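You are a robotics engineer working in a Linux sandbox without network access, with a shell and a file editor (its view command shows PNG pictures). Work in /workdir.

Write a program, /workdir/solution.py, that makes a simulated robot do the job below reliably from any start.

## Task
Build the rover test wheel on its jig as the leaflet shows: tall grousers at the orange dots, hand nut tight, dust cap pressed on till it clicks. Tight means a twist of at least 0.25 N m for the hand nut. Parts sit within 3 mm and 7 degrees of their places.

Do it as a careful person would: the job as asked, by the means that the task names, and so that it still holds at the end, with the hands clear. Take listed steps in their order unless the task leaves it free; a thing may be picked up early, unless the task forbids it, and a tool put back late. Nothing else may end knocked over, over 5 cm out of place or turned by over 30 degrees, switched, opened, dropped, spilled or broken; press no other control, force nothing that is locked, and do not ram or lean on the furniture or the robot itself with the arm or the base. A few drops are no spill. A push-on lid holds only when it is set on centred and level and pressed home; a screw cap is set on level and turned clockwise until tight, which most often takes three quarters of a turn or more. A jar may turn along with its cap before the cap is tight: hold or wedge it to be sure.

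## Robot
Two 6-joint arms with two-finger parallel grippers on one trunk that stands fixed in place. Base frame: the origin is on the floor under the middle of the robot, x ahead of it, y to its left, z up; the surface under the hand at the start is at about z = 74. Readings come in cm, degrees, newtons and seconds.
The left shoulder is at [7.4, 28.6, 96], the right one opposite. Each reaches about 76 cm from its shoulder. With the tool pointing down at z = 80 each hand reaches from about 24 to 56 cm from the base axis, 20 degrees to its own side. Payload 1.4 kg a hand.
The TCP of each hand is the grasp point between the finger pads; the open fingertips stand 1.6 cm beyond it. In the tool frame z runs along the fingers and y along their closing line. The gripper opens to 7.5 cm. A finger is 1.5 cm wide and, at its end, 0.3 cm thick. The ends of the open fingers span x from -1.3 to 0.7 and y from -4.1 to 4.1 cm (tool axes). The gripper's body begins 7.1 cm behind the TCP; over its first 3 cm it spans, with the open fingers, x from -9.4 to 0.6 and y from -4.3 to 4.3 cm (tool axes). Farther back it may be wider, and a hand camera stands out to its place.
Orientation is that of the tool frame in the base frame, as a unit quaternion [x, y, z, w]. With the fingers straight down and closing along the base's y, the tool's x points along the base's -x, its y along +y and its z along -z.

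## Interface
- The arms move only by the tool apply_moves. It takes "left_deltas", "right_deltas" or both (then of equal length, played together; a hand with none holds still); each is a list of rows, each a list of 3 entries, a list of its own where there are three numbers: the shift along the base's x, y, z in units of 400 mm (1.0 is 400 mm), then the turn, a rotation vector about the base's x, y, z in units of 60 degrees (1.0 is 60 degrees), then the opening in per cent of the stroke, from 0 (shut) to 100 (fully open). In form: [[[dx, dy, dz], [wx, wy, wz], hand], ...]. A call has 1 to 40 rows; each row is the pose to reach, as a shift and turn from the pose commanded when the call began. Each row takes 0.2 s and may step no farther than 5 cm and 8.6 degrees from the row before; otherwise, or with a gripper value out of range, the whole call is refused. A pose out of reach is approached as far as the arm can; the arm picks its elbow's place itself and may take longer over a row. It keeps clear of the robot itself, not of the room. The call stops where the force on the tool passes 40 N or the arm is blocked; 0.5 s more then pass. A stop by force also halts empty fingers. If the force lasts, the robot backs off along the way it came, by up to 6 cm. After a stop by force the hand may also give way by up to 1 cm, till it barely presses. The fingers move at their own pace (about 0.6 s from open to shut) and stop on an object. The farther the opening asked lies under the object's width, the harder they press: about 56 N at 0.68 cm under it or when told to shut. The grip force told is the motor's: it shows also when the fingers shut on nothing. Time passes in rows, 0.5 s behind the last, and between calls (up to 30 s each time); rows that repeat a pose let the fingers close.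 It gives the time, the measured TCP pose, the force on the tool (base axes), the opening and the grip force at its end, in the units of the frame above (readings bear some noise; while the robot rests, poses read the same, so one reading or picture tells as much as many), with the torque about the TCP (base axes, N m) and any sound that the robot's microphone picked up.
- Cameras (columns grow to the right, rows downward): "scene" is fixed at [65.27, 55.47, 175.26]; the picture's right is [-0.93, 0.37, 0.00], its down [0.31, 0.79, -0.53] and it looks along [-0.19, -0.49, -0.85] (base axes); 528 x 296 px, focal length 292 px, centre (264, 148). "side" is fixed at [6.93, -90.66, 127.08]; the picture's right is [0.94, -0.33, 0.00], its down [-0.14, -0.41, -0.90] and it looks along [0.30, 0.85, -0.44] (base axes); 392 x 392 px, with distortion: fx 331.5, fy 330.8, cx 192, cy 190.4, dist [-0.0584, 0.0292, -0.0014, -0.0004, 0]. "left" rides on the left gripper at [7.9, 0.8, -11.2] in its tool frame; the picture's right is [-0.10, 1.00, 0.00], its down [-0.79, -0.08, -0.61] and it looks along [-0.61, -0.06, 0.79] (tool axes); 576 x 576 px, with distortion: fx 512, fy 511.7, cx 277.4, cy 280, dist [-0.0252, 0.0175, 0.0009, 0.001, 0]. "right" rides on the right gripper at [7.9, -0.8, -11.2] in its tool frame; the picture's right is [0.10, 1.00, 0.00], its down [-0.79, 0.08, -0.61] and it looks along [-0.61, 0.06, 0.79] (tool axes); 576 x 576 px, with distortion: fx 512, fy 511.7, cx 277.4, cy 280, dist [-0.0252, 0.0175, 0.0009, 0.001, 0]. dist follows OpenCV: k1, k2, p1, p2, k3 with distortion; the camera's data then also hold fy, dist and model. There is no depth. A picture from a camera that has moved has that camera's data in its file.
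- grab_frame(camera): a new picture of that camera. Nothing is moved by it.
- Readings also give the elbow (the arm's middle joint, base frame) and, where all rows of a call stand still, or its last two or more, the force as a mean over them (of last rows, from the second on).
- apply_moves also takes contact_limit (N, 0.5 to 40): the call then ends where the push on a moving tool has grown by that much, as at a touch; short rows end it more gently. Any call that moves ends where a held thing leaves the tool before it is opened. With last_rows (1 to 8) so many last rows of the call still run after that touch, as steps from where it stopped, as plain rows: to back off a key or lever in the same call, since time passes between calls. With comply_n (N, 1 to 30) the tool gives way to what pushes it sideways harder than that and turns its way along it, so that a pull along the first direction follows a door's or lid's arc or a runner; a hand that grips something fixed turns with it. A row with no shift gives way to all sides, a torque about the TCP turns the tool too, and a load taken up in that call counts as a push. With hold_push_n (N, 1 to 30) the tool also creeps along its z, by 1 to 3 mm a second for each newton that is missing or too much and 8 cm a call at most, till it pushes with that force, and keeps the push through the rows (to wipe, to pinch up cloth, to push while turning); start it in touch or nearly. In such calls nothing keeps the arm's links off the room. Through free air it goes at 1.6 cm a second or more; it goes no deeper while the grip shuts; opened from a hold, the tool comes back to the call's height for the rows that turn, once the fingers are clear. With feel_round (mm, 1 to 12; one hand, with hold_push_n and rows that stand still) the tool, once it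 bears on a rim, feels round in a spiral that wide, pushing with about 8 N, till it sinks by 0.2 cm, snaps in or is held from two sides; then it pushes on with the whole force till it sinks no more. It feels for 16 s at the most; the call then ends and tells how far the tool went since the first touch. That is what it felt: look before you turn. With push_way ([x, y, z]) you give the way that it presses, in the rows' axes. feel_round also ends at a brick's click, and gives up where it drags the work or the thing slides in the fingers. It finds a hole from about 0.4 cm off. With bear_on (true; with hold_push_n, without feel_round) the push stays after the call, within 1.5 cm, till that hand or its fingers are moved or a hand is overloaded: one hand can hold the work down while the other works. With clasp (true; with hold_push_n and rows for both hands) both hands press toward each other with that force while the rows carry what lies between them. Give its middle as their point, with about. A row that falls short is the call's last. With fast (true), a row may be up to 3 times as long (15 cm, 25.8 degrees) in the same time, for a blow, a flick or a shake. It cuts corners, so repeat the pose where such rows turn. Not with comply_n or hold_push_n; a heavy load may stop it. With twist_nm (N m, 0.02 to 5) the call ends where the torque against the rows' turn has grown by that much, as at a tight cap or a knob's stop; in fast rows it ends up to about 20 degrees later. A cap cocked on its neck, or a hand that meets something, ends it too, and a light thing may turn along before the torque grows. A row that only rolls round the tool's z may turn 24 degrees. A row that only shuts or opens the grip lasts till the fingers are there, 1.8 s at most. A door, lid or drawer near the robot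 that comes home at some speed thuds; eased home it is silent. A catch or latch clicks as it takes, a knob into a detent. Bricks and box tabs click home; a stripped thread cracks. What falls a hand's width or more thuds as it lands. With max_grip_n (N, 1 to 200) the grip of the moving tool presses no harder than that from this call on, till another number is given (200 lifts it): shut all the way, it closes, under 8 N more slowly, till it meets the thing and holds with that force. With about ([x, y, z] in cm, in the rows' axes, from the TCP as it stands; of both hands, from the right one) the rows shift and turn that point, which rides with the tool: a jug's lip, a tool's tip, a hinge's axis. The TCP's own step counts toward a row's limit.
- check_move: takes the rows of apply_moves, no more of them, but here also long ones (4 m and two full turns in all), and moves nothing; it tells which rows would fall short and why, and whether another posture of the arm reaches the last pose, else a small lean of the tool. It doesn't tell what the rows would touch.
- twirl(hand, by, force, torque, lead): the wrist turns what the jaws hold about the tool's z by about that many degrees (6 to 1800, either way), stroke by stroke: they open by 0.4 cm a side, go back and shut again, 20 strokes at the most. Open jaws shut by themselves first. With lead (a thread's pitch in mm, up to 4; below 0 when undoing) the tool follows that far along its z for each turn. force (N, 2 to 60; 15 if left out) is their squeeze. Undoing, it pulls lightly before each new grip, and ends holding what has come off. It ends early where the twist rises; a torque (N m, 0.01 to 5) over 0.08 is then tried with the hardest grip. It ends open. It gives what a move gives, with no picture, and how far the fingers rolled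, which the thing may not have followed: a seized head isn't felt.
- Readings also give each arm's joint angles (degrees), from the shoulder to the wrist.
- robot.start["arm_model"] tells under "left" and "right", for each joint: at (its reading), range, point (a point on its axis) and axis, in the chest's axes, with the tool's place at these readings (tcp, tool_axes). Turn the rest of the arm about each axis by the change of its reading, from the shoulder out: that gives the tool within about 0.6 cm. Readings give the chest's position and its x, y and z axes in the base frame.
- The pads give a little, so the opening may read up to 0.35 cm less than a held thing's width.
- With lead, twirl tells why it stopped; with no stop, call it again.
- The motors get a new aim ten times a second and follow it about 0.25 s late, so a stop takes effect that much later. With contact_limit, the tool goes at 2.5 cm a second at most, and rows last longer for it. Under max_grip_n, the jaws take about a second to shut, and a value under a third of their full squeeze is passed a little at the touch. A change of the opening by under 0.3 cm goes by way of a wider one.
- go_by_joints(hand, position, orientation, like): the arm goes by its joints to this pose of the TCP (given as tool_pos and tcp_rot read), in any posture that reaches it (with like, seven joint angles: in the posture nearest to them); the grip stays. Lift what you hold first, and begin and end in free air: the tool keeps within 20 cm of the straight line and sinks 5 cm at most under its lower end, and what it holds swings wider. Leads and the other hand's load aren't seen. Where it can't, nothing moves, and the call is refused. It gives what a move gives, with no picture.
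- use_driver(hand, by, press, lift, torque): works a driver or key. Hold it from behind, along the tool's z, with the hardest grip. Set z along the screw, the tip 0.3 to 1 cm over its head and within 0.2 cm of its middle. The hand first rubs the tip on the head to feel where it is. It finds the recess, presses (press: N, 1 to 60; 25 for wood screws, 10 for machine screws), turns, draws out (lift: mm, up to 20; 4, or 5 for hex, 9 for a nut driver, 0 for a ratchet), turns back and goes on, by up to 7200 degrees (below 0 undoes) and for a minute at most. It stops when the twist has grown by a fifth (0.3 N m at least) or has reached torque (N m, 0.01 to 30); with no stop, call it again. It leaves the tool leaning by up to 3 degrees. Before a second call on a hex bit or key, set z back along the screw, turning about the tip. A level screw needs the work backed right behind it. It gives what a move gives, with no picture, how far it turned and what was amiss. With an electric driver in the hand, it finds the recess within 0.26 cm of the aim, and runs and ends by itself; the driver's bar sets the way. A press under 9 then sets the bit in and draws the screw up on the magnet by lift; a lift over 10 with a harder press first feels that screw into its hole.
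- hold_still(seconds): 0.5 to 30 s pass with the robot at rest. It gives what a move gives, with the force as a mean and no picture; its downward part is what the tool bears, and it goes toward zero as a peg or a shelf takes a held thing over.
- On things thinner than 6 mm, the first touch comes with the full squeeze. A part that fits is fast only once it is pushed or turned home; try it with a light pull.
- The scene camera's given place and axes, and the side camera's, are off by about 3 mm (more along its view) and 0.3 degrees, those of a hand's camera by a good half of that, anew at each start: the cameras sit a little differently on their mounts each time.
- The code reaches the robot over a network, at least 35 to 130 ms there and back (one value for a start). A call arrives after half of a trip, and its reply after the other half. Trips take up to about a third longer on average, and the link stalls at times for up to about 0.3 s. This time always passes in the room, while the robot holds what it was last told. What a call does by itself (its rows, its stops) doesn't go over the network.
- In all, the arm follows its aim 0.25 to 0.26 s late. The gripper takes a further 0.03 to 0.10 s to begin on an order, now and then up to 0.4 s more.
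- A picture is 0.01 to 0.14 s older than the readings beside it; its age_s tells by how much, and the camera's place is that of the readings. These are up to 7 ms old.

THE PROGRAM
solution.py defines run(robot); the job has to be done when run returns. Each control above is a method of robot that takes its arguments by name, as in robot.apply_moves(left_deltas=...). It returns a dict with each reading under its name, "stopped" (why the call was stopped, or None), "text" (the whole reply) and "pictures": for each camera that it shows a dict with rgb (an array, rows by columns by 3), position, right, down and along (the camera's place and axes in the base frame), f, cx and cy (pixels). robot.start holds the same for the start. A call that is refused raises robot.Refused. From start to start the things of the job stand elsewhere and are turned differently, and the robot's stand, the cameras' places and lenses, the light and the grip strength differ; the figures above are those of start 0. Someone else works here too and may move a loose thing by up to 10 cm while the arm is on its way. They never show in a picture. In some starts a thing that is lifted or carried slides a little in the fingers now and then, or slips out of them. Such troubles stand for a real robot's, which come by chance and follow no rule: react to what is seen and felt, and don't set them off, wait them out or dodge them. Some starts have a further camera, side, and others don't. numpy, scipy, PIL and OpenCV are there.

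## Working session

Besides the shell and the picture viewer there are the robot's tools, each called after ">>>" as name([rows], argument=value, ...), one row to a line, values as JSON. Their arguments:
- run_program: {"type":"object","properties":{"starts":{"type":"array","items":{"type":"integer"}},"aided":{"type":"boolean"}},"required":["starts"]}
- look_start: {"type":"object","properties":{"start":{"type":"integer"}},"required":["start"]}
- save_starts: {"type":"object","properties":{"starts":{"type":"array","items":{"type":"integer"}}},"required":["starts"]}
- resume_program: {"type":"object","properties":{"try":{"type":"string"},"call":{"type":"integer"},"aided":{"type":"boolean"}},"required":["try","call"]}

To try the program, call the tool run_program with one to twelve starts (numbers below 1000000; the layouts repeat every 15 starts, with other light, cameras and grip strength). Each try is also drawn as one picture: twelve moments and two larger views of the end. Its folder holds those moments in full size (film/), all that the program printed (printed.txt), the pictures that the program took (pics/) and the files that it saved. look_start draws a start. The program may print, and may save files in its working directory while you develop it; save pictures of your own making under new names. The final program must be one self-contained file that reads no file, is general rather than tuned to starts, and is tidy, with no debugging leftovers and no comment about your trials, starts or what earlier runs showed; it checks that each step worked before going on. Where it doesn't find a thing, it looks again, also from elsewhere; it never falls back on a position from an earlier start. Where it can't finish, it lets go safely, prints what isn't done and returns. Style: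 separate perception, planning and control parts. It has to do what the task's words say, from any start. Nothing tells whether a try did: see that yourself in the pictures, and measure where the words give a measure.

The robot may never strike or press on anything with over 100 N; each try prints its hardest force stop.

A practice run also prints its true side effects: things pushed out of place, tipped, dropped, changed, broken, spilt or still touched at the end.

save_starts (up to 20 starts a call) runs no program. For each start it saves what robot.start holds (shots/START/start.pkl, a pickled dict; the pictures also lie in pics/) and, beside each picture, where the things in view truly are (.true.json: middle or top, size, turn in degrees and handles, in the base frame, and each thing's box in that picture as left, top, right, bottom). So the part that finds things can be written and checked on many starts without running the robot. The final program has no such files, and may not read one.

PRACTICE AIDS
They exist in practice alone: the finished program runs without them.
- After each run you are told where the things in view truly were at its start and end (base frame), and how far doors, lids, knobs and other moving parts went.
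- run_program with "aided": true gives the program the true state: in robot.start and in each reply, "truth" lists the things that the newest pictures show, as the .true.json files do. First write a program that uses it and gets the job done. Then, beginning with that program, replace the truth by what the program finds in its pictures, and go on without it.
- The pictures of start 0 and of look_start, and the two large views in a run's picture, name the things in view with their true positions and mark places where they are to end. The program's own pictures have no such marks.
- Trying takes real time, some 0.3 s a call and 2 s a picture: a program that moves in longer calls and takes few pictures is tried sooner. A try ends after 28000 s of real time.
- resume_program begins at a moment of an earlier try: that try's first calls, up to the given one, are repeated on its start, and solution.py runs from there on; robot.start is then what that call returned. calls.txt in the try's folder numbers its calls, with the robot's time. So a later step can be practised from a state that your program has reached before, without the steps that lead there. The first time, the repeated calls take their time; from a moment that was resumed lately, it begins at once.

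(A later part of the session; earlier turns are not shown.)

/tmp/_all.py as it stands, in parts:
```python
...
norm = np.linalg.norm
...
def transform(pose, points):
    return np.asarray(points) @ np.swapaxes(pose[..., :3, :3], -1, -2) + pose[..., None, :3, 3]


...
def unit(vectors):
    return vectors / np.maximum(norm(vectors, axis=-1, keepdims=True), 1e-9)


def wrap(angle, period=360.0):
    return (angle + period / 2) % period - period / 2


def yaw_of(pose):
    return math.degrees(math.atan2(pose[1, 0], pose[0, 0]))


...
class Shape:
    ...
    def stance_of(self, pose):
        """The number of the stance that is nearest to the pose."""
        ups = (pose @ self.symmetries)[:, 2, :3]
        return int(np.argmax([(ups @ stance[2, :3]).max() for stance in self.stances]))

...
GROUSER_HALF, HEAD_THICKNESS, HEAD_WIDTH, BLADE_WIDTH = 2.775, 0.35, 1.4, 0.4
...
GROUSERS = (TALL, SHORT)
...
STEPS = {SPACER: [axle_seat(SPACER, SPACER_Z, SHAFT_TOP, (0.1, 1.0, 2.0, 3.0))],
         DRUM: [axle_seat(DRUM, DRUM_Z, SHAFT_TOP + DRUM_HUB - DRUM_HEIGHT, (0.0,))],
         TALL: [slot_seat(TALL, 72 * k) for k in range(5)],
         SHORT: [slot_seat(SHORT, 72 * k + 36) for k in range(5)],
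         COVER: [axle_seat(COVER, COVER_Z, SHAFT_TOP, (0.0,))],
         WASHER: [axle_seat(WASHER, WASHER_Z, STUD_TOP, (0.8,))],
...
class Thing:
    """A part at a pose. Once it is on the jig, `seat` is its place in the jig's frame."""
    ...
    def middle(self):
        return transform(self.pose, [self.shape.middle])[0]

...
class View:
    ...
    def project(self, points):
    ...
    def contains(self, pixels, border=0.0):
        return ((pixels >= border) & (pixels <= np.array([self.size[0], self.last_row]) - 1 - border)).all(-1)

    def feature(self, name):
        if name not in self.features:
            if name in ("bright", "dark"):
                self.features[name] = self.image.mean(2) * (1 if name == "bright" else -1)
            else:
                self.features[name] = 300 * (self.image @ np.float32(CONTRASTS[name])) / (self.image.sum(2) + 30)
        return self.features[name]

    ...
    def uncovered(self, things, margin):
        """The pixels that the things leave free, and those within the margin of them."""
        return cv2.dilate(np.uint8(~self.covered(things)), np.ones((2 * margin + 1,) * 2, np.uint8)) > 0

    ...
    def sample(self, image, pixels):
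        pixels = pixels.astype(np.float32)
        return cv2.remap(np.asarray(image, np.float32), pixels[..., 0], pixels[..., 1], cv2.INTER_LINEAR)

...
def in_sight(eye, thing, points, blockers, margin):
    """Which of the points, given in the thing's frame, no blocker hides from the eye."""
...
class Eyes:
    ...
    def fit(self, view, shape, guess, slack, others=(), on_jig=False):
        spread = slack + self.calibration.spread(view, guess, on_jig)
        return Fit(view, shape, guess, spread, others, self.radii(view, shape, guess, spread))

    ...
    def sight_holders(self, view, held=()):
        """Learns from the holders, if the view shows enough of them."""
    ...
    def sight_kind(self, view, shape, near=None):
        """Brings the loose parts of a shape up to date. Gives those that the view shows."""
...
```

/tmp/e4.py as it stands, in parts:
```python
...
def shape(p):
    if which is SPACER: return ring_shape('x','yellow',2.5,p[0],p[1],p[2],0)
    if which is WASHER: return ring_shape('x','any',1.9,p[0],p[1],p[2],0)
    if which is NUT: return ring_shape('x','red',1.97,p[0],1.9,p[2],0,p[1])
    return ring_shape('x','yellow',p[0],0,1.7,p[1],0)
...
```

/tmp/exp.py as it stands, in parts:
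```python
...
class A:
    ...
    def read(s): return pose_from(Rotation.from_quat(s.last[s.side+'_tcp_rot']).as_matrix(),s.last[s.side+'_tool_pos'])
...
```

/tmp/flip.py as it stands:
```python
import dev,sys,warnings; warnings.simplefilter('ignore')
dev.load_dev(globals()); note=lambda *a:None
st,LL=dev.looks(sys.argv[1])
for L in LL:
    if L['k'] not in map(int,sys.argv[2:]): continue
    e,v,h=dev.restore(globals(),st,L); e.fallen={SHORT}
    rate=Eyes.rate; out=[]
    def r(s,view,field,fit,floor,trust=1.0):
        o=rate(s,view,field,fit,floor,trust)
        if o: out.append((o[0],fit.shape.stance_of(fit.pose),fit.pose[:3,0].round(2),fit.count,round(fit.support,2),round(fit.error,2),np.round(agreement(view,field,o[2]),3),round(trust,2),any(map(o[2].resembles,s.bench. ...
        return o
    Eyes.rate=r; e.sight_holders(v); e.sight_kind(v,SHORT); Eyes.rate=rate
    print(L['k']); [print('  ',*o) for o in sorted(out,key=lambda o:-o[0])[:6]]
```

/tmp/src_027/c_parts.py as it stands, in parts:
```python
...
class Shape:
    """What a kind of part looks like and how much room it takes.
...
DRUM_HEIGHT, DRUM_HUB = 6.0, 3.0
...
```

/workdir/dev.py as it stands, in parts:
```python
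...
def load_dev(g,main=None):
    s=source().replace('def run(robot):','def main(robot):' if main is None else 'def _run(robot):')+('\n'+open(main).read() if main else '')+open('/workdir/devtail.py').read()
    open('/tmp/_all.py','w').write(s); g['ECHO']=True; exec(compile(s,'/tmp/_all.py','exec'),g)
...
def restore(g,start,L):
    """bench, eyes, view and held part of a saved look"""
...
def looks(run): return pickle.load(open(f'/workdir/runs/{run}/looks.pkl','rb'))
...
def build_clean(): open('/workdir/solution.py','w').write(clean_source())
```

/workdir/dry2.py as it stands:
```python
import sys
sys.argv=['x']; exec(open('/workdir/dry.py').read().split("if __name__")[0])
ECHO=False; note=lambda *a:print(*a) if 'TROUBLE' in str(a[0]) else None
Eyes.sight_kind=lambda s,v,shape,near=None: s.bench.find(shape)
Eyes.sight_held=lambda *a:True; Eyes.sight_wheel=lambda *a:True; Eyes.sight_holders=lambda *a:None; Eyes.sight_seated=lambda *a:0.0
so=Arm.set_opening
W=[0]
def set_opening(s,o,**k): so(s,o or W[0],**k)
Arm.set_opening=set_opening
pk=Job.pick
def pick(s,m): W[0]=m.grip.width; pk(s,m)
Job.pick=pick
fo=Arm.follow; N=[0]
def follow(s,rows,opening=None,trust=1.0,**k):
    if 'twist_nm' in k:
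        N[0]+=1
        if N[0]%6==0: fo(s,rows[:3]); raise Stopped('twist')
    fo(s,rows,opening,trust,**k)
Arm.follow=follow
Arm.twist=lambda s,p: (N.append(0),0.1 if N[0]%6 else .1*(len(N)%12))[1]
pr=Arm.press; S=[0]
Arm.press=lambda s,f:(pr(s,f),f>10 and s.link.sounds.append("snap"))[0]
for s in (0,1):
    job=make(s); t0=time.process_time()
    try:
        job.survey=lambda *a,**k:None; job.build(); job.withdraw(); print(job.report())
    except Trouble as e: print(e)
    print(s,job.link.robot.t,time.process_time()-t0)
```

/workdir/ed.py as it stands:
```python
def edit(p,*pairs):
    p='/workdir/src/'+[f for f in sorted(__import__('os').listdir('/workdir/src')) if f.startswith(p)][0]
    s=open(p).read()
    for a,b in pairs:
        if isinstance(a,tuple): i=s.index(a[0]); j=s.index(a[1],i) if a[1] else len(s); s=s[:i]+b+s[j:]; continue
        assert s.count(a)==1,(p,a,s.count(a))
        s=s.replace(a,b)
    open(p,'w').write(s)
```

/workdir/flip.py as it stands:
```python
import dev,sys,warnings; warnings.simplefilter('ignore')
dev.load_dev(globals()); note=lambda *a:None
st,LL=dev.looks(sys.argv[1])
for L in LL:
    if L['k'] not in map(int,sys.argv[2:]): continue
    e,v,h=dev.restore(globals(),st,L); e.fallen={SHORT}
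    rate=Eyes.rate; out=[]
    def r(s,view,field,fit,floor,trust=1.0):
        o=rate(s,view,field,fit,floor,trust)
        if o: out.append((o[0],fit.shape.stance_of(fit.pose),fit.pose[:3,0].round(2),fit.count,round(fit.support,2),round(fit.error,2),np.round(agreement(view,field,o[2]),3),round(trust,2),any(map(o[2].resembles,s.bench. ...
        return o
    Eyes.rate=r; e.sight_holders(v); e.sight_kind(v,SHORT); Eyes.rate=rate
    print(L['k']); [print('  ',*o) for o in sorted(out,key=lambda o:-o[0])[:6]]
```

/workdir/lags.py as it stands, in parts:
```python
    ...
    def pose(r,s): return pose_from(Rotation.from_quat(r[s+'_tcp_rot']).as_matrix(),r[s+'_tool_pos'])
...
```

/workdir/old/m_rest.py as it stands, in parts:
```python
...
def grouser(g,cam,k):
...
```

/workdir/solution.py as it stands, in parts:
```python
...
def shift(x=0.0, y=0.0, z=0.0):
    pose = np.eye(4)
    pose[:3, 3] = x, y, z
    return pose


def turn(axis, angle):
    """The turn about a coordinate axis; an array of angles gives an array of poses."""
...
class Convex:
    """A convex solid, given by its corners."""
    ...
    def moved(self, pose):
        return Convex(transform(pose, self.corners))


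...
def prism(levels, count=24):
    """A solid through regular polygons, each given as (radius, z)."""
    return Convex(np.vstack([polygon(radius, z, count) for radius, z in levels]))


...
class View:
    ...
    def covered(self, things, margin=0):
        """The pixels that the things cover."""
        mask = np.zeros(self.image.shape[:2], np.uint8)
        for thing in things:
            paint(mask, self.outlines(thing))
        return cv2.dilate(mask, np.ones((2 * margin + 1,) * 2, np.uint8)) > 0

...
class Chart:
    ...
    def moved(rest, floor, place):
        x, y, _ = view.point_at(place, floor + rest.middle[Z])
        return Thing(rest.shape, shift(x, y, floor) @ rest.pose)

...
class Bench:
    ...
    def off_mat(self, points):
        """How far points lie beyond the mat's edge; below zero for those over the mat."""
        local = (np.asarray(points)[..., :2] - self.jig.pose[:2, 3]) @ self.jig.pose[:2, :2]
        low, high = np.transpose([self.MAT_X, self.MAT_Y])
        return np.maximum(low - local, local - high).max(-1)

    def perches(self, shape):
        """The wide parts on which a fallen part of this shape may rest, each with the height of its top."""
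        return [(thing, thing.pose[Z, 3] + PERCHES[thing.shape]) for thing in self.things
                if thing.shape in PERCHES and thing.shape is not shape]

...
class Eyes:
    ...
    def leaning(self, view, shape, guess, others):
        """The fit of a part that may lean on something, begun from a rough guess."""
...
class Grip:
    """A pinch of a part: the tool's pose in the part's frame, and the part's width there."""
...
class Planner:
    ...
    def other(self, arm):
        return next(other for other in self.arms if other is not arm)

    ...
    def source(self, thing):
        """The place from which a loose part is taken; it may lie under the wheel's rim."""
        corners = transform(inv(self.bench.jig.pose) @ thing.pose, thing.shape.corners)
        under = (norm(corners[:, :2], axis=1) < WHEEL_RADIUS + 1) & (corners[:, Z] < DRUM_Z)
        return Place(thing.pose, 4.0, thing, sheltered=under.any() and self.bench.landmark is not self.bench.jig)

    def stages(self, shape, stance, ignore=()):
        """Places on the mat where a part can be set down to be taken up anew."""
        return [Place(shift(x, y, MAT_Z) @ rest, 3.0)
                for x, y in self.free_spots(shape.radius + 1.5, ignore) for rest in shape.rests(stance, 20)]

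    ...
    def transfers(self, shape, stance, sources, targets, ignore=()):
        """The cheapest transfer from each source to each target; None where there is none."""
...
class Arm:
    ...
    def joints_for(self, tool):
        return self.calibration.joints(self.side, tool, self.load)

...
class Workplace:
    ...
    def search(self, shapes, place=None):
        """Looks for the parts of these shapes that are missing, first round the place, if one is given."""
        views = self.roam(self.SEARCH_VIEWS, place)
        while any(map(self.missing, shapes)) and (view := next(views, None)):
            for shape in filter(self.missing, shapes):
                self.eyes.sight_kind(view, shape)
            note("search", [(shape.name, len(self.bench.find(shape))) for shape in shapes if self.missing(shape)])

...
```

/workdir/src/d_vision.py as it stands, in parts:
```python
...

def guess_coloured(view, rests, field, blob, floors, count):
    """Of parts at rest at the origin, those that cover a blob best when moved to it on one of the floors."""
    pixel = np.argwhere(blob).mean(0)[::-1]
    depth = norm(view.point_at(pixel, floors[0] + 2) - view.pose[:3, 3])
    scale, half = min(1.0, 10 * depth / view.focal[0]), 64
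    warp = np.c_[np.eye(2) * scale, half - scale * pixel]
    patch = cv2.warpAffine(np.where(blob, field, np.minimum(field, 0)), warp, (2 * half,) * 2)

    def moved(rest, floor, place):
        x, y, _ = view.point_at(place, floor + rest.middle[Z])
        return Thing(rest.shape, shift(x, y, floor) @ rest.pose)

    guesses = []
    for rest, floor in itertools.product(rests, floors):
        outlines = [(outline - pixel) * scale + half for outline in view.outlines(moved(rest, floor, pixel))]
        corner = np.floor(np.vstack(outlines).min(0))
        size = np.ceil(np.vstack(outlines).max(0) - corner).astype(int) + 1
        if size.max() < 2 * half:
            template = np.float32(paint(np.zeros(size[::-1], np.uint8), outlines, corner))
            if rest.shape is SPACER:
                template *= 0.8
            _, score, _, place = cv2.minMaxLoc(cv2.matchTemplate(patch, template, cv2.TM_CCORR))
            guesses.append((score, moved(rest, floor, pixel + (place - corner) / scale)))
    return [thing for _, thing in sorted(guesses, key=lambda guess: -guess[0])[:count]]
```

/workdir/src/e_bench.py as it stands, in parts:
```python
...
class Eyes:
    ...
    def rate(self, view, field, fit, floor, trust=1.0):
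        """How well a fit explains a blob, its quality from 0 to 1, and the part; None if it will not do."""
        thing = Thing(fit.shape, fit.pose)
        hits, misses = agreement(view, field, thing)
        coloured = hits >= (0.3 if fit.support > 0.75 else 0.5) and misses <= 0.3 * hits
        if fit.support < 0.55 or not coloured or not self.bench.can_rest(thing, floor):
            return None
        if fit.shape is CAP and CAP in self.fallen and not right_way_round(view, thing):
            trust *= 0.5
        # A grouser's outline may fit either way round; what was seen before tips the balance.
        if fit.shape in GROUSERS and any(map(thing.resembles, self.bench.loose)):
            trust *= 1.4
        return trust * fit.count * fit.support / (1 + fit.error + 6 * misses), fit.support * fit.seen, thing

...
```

```bash
cd /workdir && python - <<'E'
from ed import edit
edit('d',('''def guess_coloured(view, rests''','''def crease_contrast(view, grouser):
    """How strongly the edges of a grouser's head stand out within its outline; inf if none of them shows there."""
    inside, contrasts = ~view.uncovered([grouser], 3), []
    creases = ((0, HEAD_WIDTH / 2), (HEAD_THICKNESS, HEAD_WIDTH / 2), (HEAD_THICKNESS, BLADE_WIDTH / 2))
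    for (x, y), sign in itertools.product(creases, (1, -1)):
        points = np.linspace((x, sign * y, -2.4), (x, sign * y, 2.4), 17)
        pixels = view.project(transform(grouser.pose, points))
        shown = in_sight(view.pose[:3, 3], grouser, points, [grouser, *view.hand], -0.03)
        shown &= view.contains(pixels, 5) & (view.sample(inside, pixels[None])[0] > 0.5)
        if shown.sum() > 4:
            across = np.outer(np.arange(-3, 4), unit(pixels[-1] - pixels[0])[::-1] * (1, -1))
            profile = view.sample(view.feature("bright"), pixels[shown, None] + across).mean(0)
            contrasts.append(np.ptp(profile) / (profile.mean() + 1))
    return max(contrasts, default=np.inf)


def guess_coloured(view, rests'''))
edit('e',('''        # A grouser's outline may fit either way round; what was seen before tips the balance.
''','''        # A grouser's outline may fit either way round; its creases and what was seen before tip the balance.
        if fit.shape in GROUSERS and fit.shape.stance_of(fit.pose) == 2:
            trust *= np.clip(crease_contrast(view, thing) / 0.2, 0.4, 1)
'''))
E
python flip.py 027_start45 308 312 316
A="014_start1 015_start1 015_start3 015_start5 015_start7 015_start8 015_start9 018_start18 018_start24 018_start25"; B="018_start5 018_start7 021_start31 021_start38 023_start0 023_start4 023_start6 025_start4 027_start45"
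cat > flipreg.py <<'E'
# final answer for every lying grouser near the aim of a look
import dev,sys,warnings,re; warnings.simplefilter('ignore')
dev.load_dev(globals()); note=lambda *a:None; S={s.name:s for s in STEPS}; n=ok=0
Thing.resembles=lambda s,o:False
for run in sys.argv[1:]:
    st,LL=dev.looks(run); txt=open(f'runs/{run}/notes.txt').read()
    ks={int(m[0]):m[1] for m in re.findall(r'\[(\d+) [^\]]*\] (?:pick \w+|TROUBLE the) (\w+ grouser) (?:\[|is not)',txt)}
    for L in LL:
        sh=S.get(ks.get(L['k']))
        if not sh or not L['truth']: continue
        T=[t for t in L['truth'] if sh.name in t['name'] and t['centre'][2]<76.2 and t['tilt']>80]
        if not T: continue
        e,v,h=dev.restore(globals(),st,L); e.sight_holders(v); found=e.sight_kind(v,sh)
        for t in T:
            for f in found:
                if norm(f.middle[:2]-t['centre'][:2])<2:
                    n+=1; good=sh.stance_of(f.pose)==2 and abs(wrap(yaw_of(f.pose)-t['yaw']))<20; ok+=good
                    if not good: print(run,L['k'],sh.name,'stance',sh.stance_of(f.pose),round(yaw_of(f.pose)),t['yaw'],t['centre'],round(norm(f.middle-v.pose[:3,3])))
print(ok,n)
E
(timeout 500 python flipreg.py $A > /tmp/fa.txt 2>&1 &) ; sleep 3; timeout 500 python flipreg.py $B > /tmp/fb.txt 2>&1; while pgrep -f flipreg.py >/dev/null; do sleep 2; done; cat /tmp/fa.txt /tmp/fb.txt
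```

```text
308
   61.96870129616627 2 [-0.    0.96 -0.29] 93.0 0.7 0.47 [0.56 0.  ] 0.99 True
   27.931354291554864 2 [ 0.   -0.96 -0.28] 104.0 0.81 0.17 [0.54 0.01] 1.0 False
312
   83.69540723839793 2 [-0.01  0.96 -0.28] 104.0 0.95 0.15 [0.99 0.  ] 0.99 False
   78.94030946563832 2 [-0.01  0.96 -0.28] 102.0 0.94 0.18 [0.99 0.  ] 0.99 False
   41.36079433948488 2 [-0.    0.96 -0.28] 76.0 0.69 0.21 [0.99 0.01] 1.0 False
   15.850590927283822 2 [ 0.01 -0.96 -0.27] 68.0 0.61 0.17 [0.95 0.04] 0.98 True
316
   60.89385863982372 2 [-0.    0.96 -0.28] 86.0 0.67 0.33 [0.67 0.  ] 1.0 True
   28.082765668070845 2 [ 0.01 -0.96 -0.28] 105.0 0.83 0.12 [0.65 0.01] 0.96 False
015_start3 155 short grouser stance 1 -88 -89.0 [20.7, -18.0, 74.5] 30
018_start25 329 short grouser stance 1 72 167.0 [25.3, -24.6, 75.0] 21
018_start25 342 short grouser stance 1 46 -3.0 [44.6, -32.1, 76.0] 22
46 49
018_start5 153 tall grouser stance 1 60 151.0 [25.4, 21.5, 75.5] 22
023_start0 222 short grouser stance 1 177 107.0 [43.1, -15.2, 76.0] 31
023_start0 256 short grouser stance 1 127 -2.0 [43.1, -15.2, 76.0] 33
023_start0 269 short grouser stance 1 -7 -2.0 [43.1, -15.2, 76.0] 20
023_start0 302 short grouser stance 1 34 -2.0 [39.2, -17.3, 76.0] 22
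023_start6 333 short grouser stance 1 143 -3.0 [43.8, -7.6, 76.0] 41
28 34
```

```bash
cd /workdir && python -c "import dev; dev.build_clean()" && python -m py_compile solution.py && python - <<'E'
import ast,re,collections
s=open('solution.py').read(); t=ast.parse(s)
words=collections.Counter(re.findall(r'[A-Za-z_]\w*',s))
defs=set()
for n in ast.walk(t):
    if isinstance(n,(ast.FunctionDef,ast.ClassDef)): defs.add(n.name)
    if isinstance(n,ast.Name) and isinstance(n.ctx,ast.Store): defs.add(n.id)
    if isinstance(n,ast.Attribute) and isinstance(n.ctx,ast.Store): defs.add(n.attr)
    if isinstance(n,ast.alias): defs.add(n.asname or n.name)
print('once:',[d for d in defs if words[d]==1])
# unused locals / args
for f in ast.walk(t):
    if isinstance(f,ast.FunctionDef):
        loads={n.id for n in ast.walk(f) if isinstance(n,ast.Name) and isinstance(n.ctx,ast.Load)}
        st={n.id for n in ast.walk(f) if isinstance(n,ast.Name) and isinstance(n.ctx,ast.Store)}|{a.arg for a in f.args.args}
        u=[x for x in st-loads if x not in('_','self')]
        if u: print(f.name,u)
L=s.split('\n'); print(len(L),[(i+1,len(l)) for i,l in enumerate(L) if len(l)>122])
print([l for l in L if re.search(r'\bopen\(|print\(|truth|note\(|import ',l)])
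E
grep -n "#" solution.py | grep -v "# ====" | cut -c1-170
```

```text
once: ['tilt_of']
2839 [(609, 124), (1081, 123), (1158, 123), (1268, 123), (1457, 123), (1684, 123), (1888, 123)]
['import contextlib', 'import itertools', 'import math', 'import re', 'import cv2', 'import numpy as np', 'from scipy.linalg import block_diag', 'from scipy.optimize import linear_sum_assignment', 'from scipy.spatial import ConvexHull', 'from scipy.spatial.transform import Rotation', '        print(f"Not done: the wheel is not begun, since {trouble}.")', '        print(f"Stopped: {trouble}.")', '        print(job.report())']
24:# Geometry
168:# Models: the robot
246:# A finger, level by level from its tip: tool z, tool x of its slanted edge, thickness.
290:# Models: the parts
473:# The wide parts, and the heights of the faces on which a fallen part may come to rest.
477:# Heights of the parts' feet over the jig's foot when the wheel is built.
485:# A part that is measured to stand less than this over its seat is home.
525:# The leaflet's steps. The drum's orange dots are on its spokes, which lie at multiples of 72 degrees.
554:# Perception: pictures and model fitting
557:# Colour contrasts that do not change with shading, as weights of red, green and blue.
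560:# Lowest hue, highest hue and lowest saturation of the parts' colours.
709:        # A colour's contrast is blurred and mostly ends a little inside the part; the plain picture puts it right.
736:            # Seen edge-on, a colourless ring would fit any straight line.
787:# Perception: finding parts
921:# Perception: where the hands truly are
941:        # With the hand pointing down before the shoulder, its position is read nearly right, whatever the offsets.
1021:            # The filter has been too sure of this arm.
1058:# Perception: the bench
1165:    # How far a part on the jig may lie from its seat: across, up, tilt and yaw.
1170:        # Parts of these shapes may have fallen: they may lie any way up, on other parts or against them.
1238:        # It cannot lie lower than the floor, so it is that much nearer to the camera.
1303:        # A grouser's outline may fit either way round; its creases and what was seen before tip the balance.
1313:        # From close by, a part's size in the picture may tell its height better than the arm's readings do.
1465:# Planning: grips
1563:# Planning: room for the arms
1594:    # Fingertips may come down to the floor; the rest of the hand keeps well off it.
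1735:        # Seen from low down, a part does not show how it is turned.
1766:    # ----- transfers
1855:            # A round part that is upside down goes by way of its rim.
1915:                # The flat of a finger pushes best.
2022:# Control
2122:    # ----- rows
2184:    # ----- moves
2230:# The task: getting about and finding things
2378:# The task: the nut
2384:    # The running grip slips before the twist can do harm. The twist aimed at leaves room for the joints' friction.
2447:            # One reading may be far too high, so the twist has to last for three steps.
2488:# The task: the leaflet's steps
2495:    # The camera is least sure of depth, so a part is tried this far beyond its seat along the line of sight.
2502:    # ----- taking parts up and setting them down
2613:    # ----- putting parts on the jig
2622:            # Till the wheel is seen from there, the hand may be lower than it seems.
2750:    # ----- the leaflet
2784:                # No grip suits the parts as they are thought to lie, so they are looked at afresh.
```

```bash
cd /workdir && sed -n 1,25p solution.py; timeout 500 python dry2.py 2>&1 | tail -n 8 | cut -c1-200
```

```text
"""Builds the rover test wheel on its jig.

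The parts of this file: geometry, models, perception, planning, control and the task.
Lengths are in cm and angles in degrees; poses are 4x4 matrices in the base frame.
"""
import contextlib
import itertools
import math
import re

import cv2
import numpy as np
from scipy.linalg import block_diag
from scipy.optimize import linear_sum_assignment
from scipy.spatial import ConvexHull
from scipy.spatial.transform import Rotation


class Trouble(Exception):
    """A step did not work out."""


# ======================================================================================
# Geometry
# ======================================================================================
The wheel is built: the hand nut bore 0.60 N m and the dust cap clicked.
0 466.00000000000034 18.729608013
The wheel is built: the hand nut bore 0.60 N m and the dust cap clicked.
1 520.0000000000003 13.387875913999999
```

```bash
cd /workdir && grep -n "def tilt_of" -A4 src/a_geometry.py; awk 'length>120 {print FILENAME":"FNR": "$0}' src/*.py | grep -v "note(" | cut -c1-175; sed -n 22,27p dev.py | cut -c1-200
```

```text
92:def tilt_of(pose):
93-    return math.degrees(math.acos(np.clip(pose[2, 2], -1, 1)))
94-
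95-
96-def distance(a, b):
src/c_parts.py:184: DOTS = Shape("orange dots", [prism([(0.9, DRUM_HEIGHT - 0.1), (0.9, DRUM_HEIGHT)], 12).moved(turn(Z, 72 * k) @ shift(6.8))
src/d_vision.py:59:         return ((hue - low) % 360 < high - low) & (saturation > least * strictness) & (value * saturation > 14 * strictness)
src/e_bench.py:165:         backdrop = Convex([(x, y, z) for x, z in ((13.2, -5), (13.2, 8), (30, 27), (70, 27), (70, -5)) for y in (-80, 80)])
src/e_bench.py:242:         return (cv2.dilate(mask, np.ones((15, 15), np.uint8)) > 0) | view.covered(thing for thing, _ in self.perches(None))
src/e_bench.py:355:             leaning = [self.leaning(view, shape, pose, others) for pose in rough + known if bench.off_mat(pose[:3, 3]) < 6]
src/e_bench.py:546:             shown = view.contains(pixels) & in_sight(view.pose[:3, 3], grouser, points, [*view.hand, self.bench.jig], 0.05)
src/f_planning.py:55:             grips.append(Grip((along, 0, max(length - 1.55, 0.8)), 90 - 90 * sign, tilt, BLADE_WIDTH, frame=turn(Y, -90)))
src/f_planning.py:223:             path = np.clip((1 - shares) ** 3 * start + 3 * shares * (1 - shares) * ((1 - shares) * first + shares * second)
src/f_planning.py:427:             moves = self.transfers(other.shape, stance, [self.source(other)], self.stages(other.shape, stance), [other])[0]
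src/f_planning.py:530:         return tools, arm.joints_for(tools), (margins * local[..., Z] / view.focal[0] > 2.8) & (norm(local, axis=2) < 50)
src/h_task.py:304:         """Brings the fingers down beside the part of a transfer, where it is seen to lie. Gives by how much they miss."""
def build(main=None):
    s=source()
    if main is None: s=s.replace('def run(robot):','def main(robot):')
    else: s=s.replace('def run(robot):','def _run(robot):')+'\n'+open(main).read()
    open('/workdir/solution.py','w').write(s+open('/workdir/devtail.py').read())
class Done(BaseException): pass
```

```bash
cd /workdir && cat src/g_control.py
```

```text
# ======================================================================================
# Control
# ======================================================================================

class Stopped(Trouble):
    """The robot ended a move early."""


class Link:
    """The connection to the robot, with its latest readings and all that it has heard."""

    def __init__(self, robot):
        self.robot, self.readings, self.sounds = robot, dict(robot.start), []

    def call(self, name, **arguments):
        try:
            reply = getattr(self.robot, name)(**arguments)
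        except self.robot.Refused as refusal:
            raise Trouble(f"the robot refused: {refusal}") from refusal
        self.readings.update(reply)
        self.sounds += re.findall(r"\w+", str(reply.get("heard") or ""))
        return reply

    @property
    def clicked(self):
        """Whether something has clicked home and not popped off again."""
        sounds = [sound for sound in self.sounds if sound in ("click", "snap", "pop")]
        return bool(sounds) and sounds[-1] != "pop"

    def picture(self, camera):
        return self.call("grab_frame", camera=camera)["pictures"][camera]


class Arm:
    """Moves one arm to true poses, in spite of its reading errors, its friction and its softness.

    Each joint is a spring between its command and its place. The command leads the joint by the
    friction, on the side toward which it moves, and by the sag under the load. A move ends with a
    run-up in which every joint turns the same way as in the descent that may follow.
    """

    COMPLIANCE = np.array([0.72, 0.72, 0.72, 5.7, 5.7, 5.7])
    FRICTION = np.array([0.15, 0.38, 0.25, 0.25, 0.3, 0.17])
    RUN_UP, RUN_UP_HEIGHT = np.array([0.55, 0.3, 0.0, 0.0, 0.5, 0.5]), 0.6
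    EASING = (0.0, 0.0, 0.2, 0.45, 0.68, 0.86, 0.96, 1.0)
    ROW_LENGTH, ROW_TURN, MOST_ROWS = 4.2, 7.5, 40

    def __init__(self, link, side, calibration):
        self.link, self.side, self.calibration = link, side, calibration
        self.chain = calibration.chains[side]
        self.command, self.aim, self.ways = self.joints, self.joints, np.zeros(6)
        self.asked_opening, self.held, self.bearing, self.pressing = STROKE, None, False, 0.0
        picture = link.robot.start["pictures"][side]
        self.camera = inv(self.pose_as_read) @ View(picture).pose
        self.first_view = HandView(picture, side, self.joints, self.camera, STROKE, self.load)

    def reading(self, name):
        return self.link.readings[f"{self.side}_{name}"]

    @property
    def pose_as_read(self):
        return pose_from(Rotation.from_quat(self.reading("tcp_rot")).as_matrix(), self.reading("tool_pos"))

    @property
    def joints(self):
        return self.chain.inverse(self.pose_as_read)

    @property
    def opening(self):
        return float(self.reading("grip_width"))

    @property
    def load(self):
        """Where, in the tool frame, the hand bears a weight, and that weight less what it presses down with."""
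        if not self.held:
            return PAD, -self.pressing
        return self.held.middle, 9.81 * self.held.shape.weight * self.bearing - self.pressing

    @property
    def tool(self):
        return self.tool_at(self.joints)

    def tool_at(self, joints):
        return self.calibration.tool(self.side, joints, self.load)

    def joints_for(self, tool):
        return self.calibration.joints(self.side, tool, self.load)

    def reachable(self, tools):
        joints = self.joints_for(np.asarray(tools))
        if self.chain.slack(joints).min() < 0.5:
            raise Trouble(f"a pose is out of the {self.side} arm's reach")
        return joints

    def look(self):
        """A picture from the hand's camera, placed as well as is known."""
        view = HandView(self.link.picture(self.side), self.side, self.joints, self.camera, self.opening, self.load)
        self.calibration.move_on(self.side, view.joints)
        self.calibration.place(view)
        return view

    # ----- rows

    def efforts(self, path, lengths, turn_limit):
        """How many rows each step of a path of joints takes."""
        poses = self.chain.forward(path)
        steps = inv(poses[:-1]) @ poses[1:]
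        turns = Rotation.from_matrix(steps[:, :3, :3]).magnitude() / RAD
        return np.maximum(norm(steps[:, :3, 3], axis=1) / lengths, turns / turn_limit)

    def timed(self, path, lengths):
        """Rows along a path of joints, no longer than the lengths given for its points."""
        lengths = np.broadcast_to(np.minimum(lengths, self.ROW_LENGTH), len(path))[1:]
        efforts = np.maximum(self.efforts(path, lengths, np.minimum(self.ROW_TURN, 3 * lengths)),
                             np.abs(np.diff(path, axis=0)).max(1) / np.clip(3 * lengths, 4, 10))
        total = np.append(0, np.cumsum(efforts + 1e-9))
        marks = np.linspace(0, total[-1], 1 + math.ceil(total[-1]))[1:]
        return list(np.transpose([np.interp(marks, total, column) for column in path.T]))

    def straight(self, start, end, step):
        """Rows along a straight line of the tool, the last step shorter."""
        way = max(distance(start, end), norm(offset(inv(start) @ end)[3:]) / 6)
        count = max(1, math.ceil(way / step))
        shares = [(k + 1) / count for k in range(count - 1)] + ([1 - 0.3 / count] if way > 0.8 else []) + [1.0]
        return list(self.reachable([blend(start, end, share) for share in shares]))

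    def lead(self, joints):
        point, weight = self.load
        return self.ways * self.FRICTION + self.COMPLIANCE * self.chain.torques(joints, point, (0, 0, weight))

    def send(self, commands, opening=None, **options):
        """Sends joint commands as rows. Gives why the robot stopped, or None."""
        path = np.vstack([self.command, commands])
        counts = np.ceil(self.efforts(path, 4.8, 8.3) + 1e-9).astype(int)
        commands = np.vstack([np.linspace(a, b, count + 1)[1:] for a, b, count in zip(path, path[1:], counts)])
        self.asked_opening = self.asked_opening if opening is None else float(np.clip(opening, 0, STROKE))
        for first in range(0, len(commands), self.MOST_ROWS):
            some = commands[first:first + self.MOST_ROWS]
            start, poses = self.chain.forward(self.command), self.chain.forward(some)
            turns = Rotation.from_matrix(poses[:, :3, :3] @ start[:3, :3].T).as_rotvec(degrees=True)
            rows = [[((pose - start)[:3, 3] / 40).tolist(), (spin / 60).tolist(), 100 * self.asked_opening / STROKE]
                    for pose, spin in zip(poses, turns)]
            reply = self.link.call("apply_moves", **{f"{self.side}_deltas": rows}, **options)
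            self.command = some[-1]
            stopped = reply["stopped"] or ("out of reach" if "out of reach" in reply["text"] else None)
            if stopped:
                self.command, self.aim, self.pressing = self.joints, self.joints, 0.0
                self.held = None if "left the tool" in stopped else self.held
                return stopped
        return None

    def follow(self, rows, opening=None, trust=1.0, **options):
        """Takes the joints through the rows. In free air, what is missed at the end is trusted to last."""
        commands = []
        for row in rows:
            self.ways = np.where(np.abs(row - self.aim) > 0.03, np.sign(row - self.aim), self.ways)
            self.aim = row
            commands.append(row + self.lead(row))
        stopped = self.send(commands, opening, **options)
        if stopped:
            raise Stopped(f"the {self.side} arm was stopped: {stopped}")
        self.command = self.command + trust * (self.joints - self.aim)

    # ----- moves

    def go(self, goal, path=None, lengths=2.0, opening=None, onward=(), trust=1.0):
        """Goes along the path, if one is given, to the goal joints, and on through the onward ones."""
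        down = self.chain.inverse(shift(z=-0.2) @ self.chain.forward(goal)) - goal
        start = goal - down * self.RUN_UP_HEIGHT / 0.2 - np.where(down < -0.002, -1, 1) * self.RUN_UP
        path = np.linspace(self.joints, goal, 5) if path is None else path
        rows = self.timed(path + (start - goal) * np.linspace(0, 1, len(path))[:, None] ** 3, lengths)
        rows += [start + share * (goal - start) for share in self.EASING[2 * bool(len(onward)):]]
        self.follow(rows + list(onward), opening, trust)

    def slide(self, tool, step, trust=0.0, **options):
        """Moves the aim straight to a tool pose, whatever the tool meets."""
        self.follow(self.straight(self.tool_at(self.aim), tool, step), trust=trust, **options)

    def lift(self, height, sheltered=False):
        """Goes up, as far as the arm reaches."""
        tool = self.tool
        way = way_up(tool, sheltered)
        joints = self.joints_for(np.array([shift(*way * z) @ tool for z in np.linspace(0, height, 8)]))
        joints = joints[np.cumprod(self.chain.slack(joints) > 1) > 0]
        if len(joints) > 1:
            self.follow(self.timed(joints, np.linspace(0.6, 3.0, len(joints))), trust=0.5)

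    def set_opening(self, opening, **options):
        self.send([self.command], opening, **options)

    def press(self, force):
        """Presses straight down with a force, or stops pressing. Tells whether it got that far."""
        commands = []
        for self.pressing in np.linspace(self.pressing, force, 2 + int(abs(force - self.pressing) / 2))[1:]:
            commands.append(self.aim + self.lead(self.aim))
        return not self.send(commands)

    def twist(self, point):
        """The torque (N m) with which the hand turns clockwise about an upright line through the point."""
        lever = (self.tool[:3, 3] - point) / 100
        return self.reading("ft_torque")[Z] + np.cross(lever, self.reading("ft_force"))[Z]

    def set_bearing(self, bearing):
        """Takes the held part's weight over, or hands it over, with the tool where it is."""
        self.bearing = bearing
        self.follow([self.joints] * 2, trust=0.0)
```

```bash
cd /workdir && sed -n 184,186p src/c_parts.py && python - <<'E'
from ed import edit
edit('a',('''def tilt_of(pose):
    return math.degrees(math.acos(np.clip(pose[2, 2], -1, 1)))


''',''))
open('devtail.py','a').write('''

def tilt_of(pose):
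    return math.degrees(math.acos(np.clip(pose[2, 2], -1, 1)))
''')
edit('c',('''DOTS = Shape("orange dots", [prism([(0.9, DRUM_HEIGHT - 0.1), (0.9, DRUM_HEIGHT)], 12).moved(turn(Z, 72 * k) @ shift(6.8))
                             for k''','''DOT = prism([(0.9, DRUM_HEIGHT - 0.1), (0.9, DRUM_HEIGHT)], 12)
DOTS = Shape("orange dots", [DOT.moved(turn(Z, 72 * k) @ shift(6.8)) for k'''))
edit('d',('''        return ((hue - low) % 360 < high - low) & (saturation > least * strictness) & (value * saturation > 14 * strictness)''',
'''        vivid = (saturation > least * strictness) & (value * saturation > 14 * strictness)
        return vivid & ((hue - low) % 360 < high - low)'''))
edit('e',('''        backdrop = Convex([(x, y, z) for x, z in ((13.2, -5), (13.2, 8), (30, 27), (70, 27), (70, -5)) for y in (-80, 80)])''',
'''        profile = ((13.2, -5), (13.2, 8), (30, 27), (70, 27), (70, -5))
        backdrop = Convex([(x, y, z) for x, z in profile for y in (-80, 80)])'''),
('''        return (cv2.dilate(mask, np.ones((15, 15), np.uint8)) > 0) | view.covered(thing for thing, _ in self.perches(None))''',
'''        perches = view.covered(thing for thing, _ in self.perches(None))
        return perches | (cv2.dilate(mask, np.ones((15, 15), np.uint8)) > 0)'''),
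('''            leaning = [self.leaning(view, shape, pose, others) for pose in rough + known if bench.off_mat(pose[:3, 3]) < 6]''',
'''            leaning = [self.leaning(view, shape, pose, others)
                       for pose in rough + known if bench.off_mat(pose[:3, 3]) < 6]'''),
('''            shown = view.contains(pixels) & in_sight(view.pose[:3, 3], grouser, points, [*view.hand, self.bench.jig], 0.05)''',
'''            shown = in_sight(view.pose[:3, 3], grouser, points, [*view.hand, self.bench.jig], 0.05)
            shown &= view.contains(pixels)'''))
edit('f',('''            grips.append(Grip((along, 0, max(length - 1.55, 0.8)), 90 - 90 * sign, tilt, BLADE_WIDTH, frame=turn(Y, -90)))''',
'''            point = (along, 0, max(length - 1.55, 0.8))
            grips.append(Grip(point, 90 - 90 * sign, tilt, BLADE_WIDTH, frame=turn(Y, -90)))'''),
('''            path = np.clip((1 - shares) ** 3 * start + 3 * shares * (1 - shares) * ((1 - shares) * first + shares * second)
                           + shares ** 3 * goal, low, high)''',
'''            bend = 3 * shares * (1 - shares) * ((1 - shares) * first + shares * second)
            path = np.clip((1 - shares) ** 3 * start + bend + shares ** 3 * goal, low, high)'''),
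('''            moves = self.transfers(other.shape, stance, [self.source(other)], self.stages(other.shape, stance), [other])[0]''',
'''            stages = self.stages(other.shape, stance)
            moves = self.transfers(other.shape, stance, [self.source(other)], stages, [other])[0]'''),
('''        return tools, arm.joints_for(tools), (margins * local[..., Z] / view.focal[0] > 2.8) & (norm(local, axis=2) < 50)''',
'''        sees = (margins * local[..., Z] / view.focal[0] > 2.8) & (norm(local, axis=2) < 50)
        return tools, arm.joints_for(tools), sees'''))
edit('h',('''"""Brings the fingers down beside the part of a transfer, where it is seen to lie. Gives by how much they miss."""''',
'''"""Brings the fingers down beside the part of a transfer, as it is seen. Gives by how much they miss."""'''))
E
sed -n 184,186p src/c_parts.py; timeout 500 python dry2.py 2>&1 | tail -n 4 | cut -c1-200; python flip.py 027_start45 308; python -c "import dev; dev.build_clean()" && python -m py_compile solution.py && awk 'length>120' solution.py | wc -l; grep -c tilt_of solution.py; rm -rf /tmp/src_028; cp -r src /tmp/src_028; cp solution.py /tmp/solution_028_clean.py
```

```text
DOTS = Shape("orange dots", [prism([(0.9, DRUM_HEIGHT - 0.1), (0.9, DRUM_HEIGHT)], 12).moved(turn(Z, 72 * k) @ shift(6.8))
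                             for k in range(5)])
GROUSERS = (TALL, SHORT)
DOT = prism([(0.9, DRUM_HEIGHT - 0.1), (0.9, DRUM_HEIGHT)], 12)
DOTS = Shape("orange dots", [DOT.moved(turn(Z, 72 * k) @ shift(6.8)) for k in range(5)])
GROUSERS = (TALL, SHORT)
The wheel is built: the hand nut bore 0.60 N m and the dust cap clicked.
0 466.00000000000034 13.690364116
The wheel is built: the hand nut bore 0.60 N m and the dust cap clicked.
1 520.0000000000003 13.034033568000002
308
   61.96870129616627 2 [-0.    0.96 -0.29] 93.0 0.7 0.47 [0.56 0.  ] 0.99 True
   27.931354291554864 2 [ 0.   -0.96 -0.28] 104.0 0.81 0.17 [0.54 0.01] 1.0 False
0
0
```

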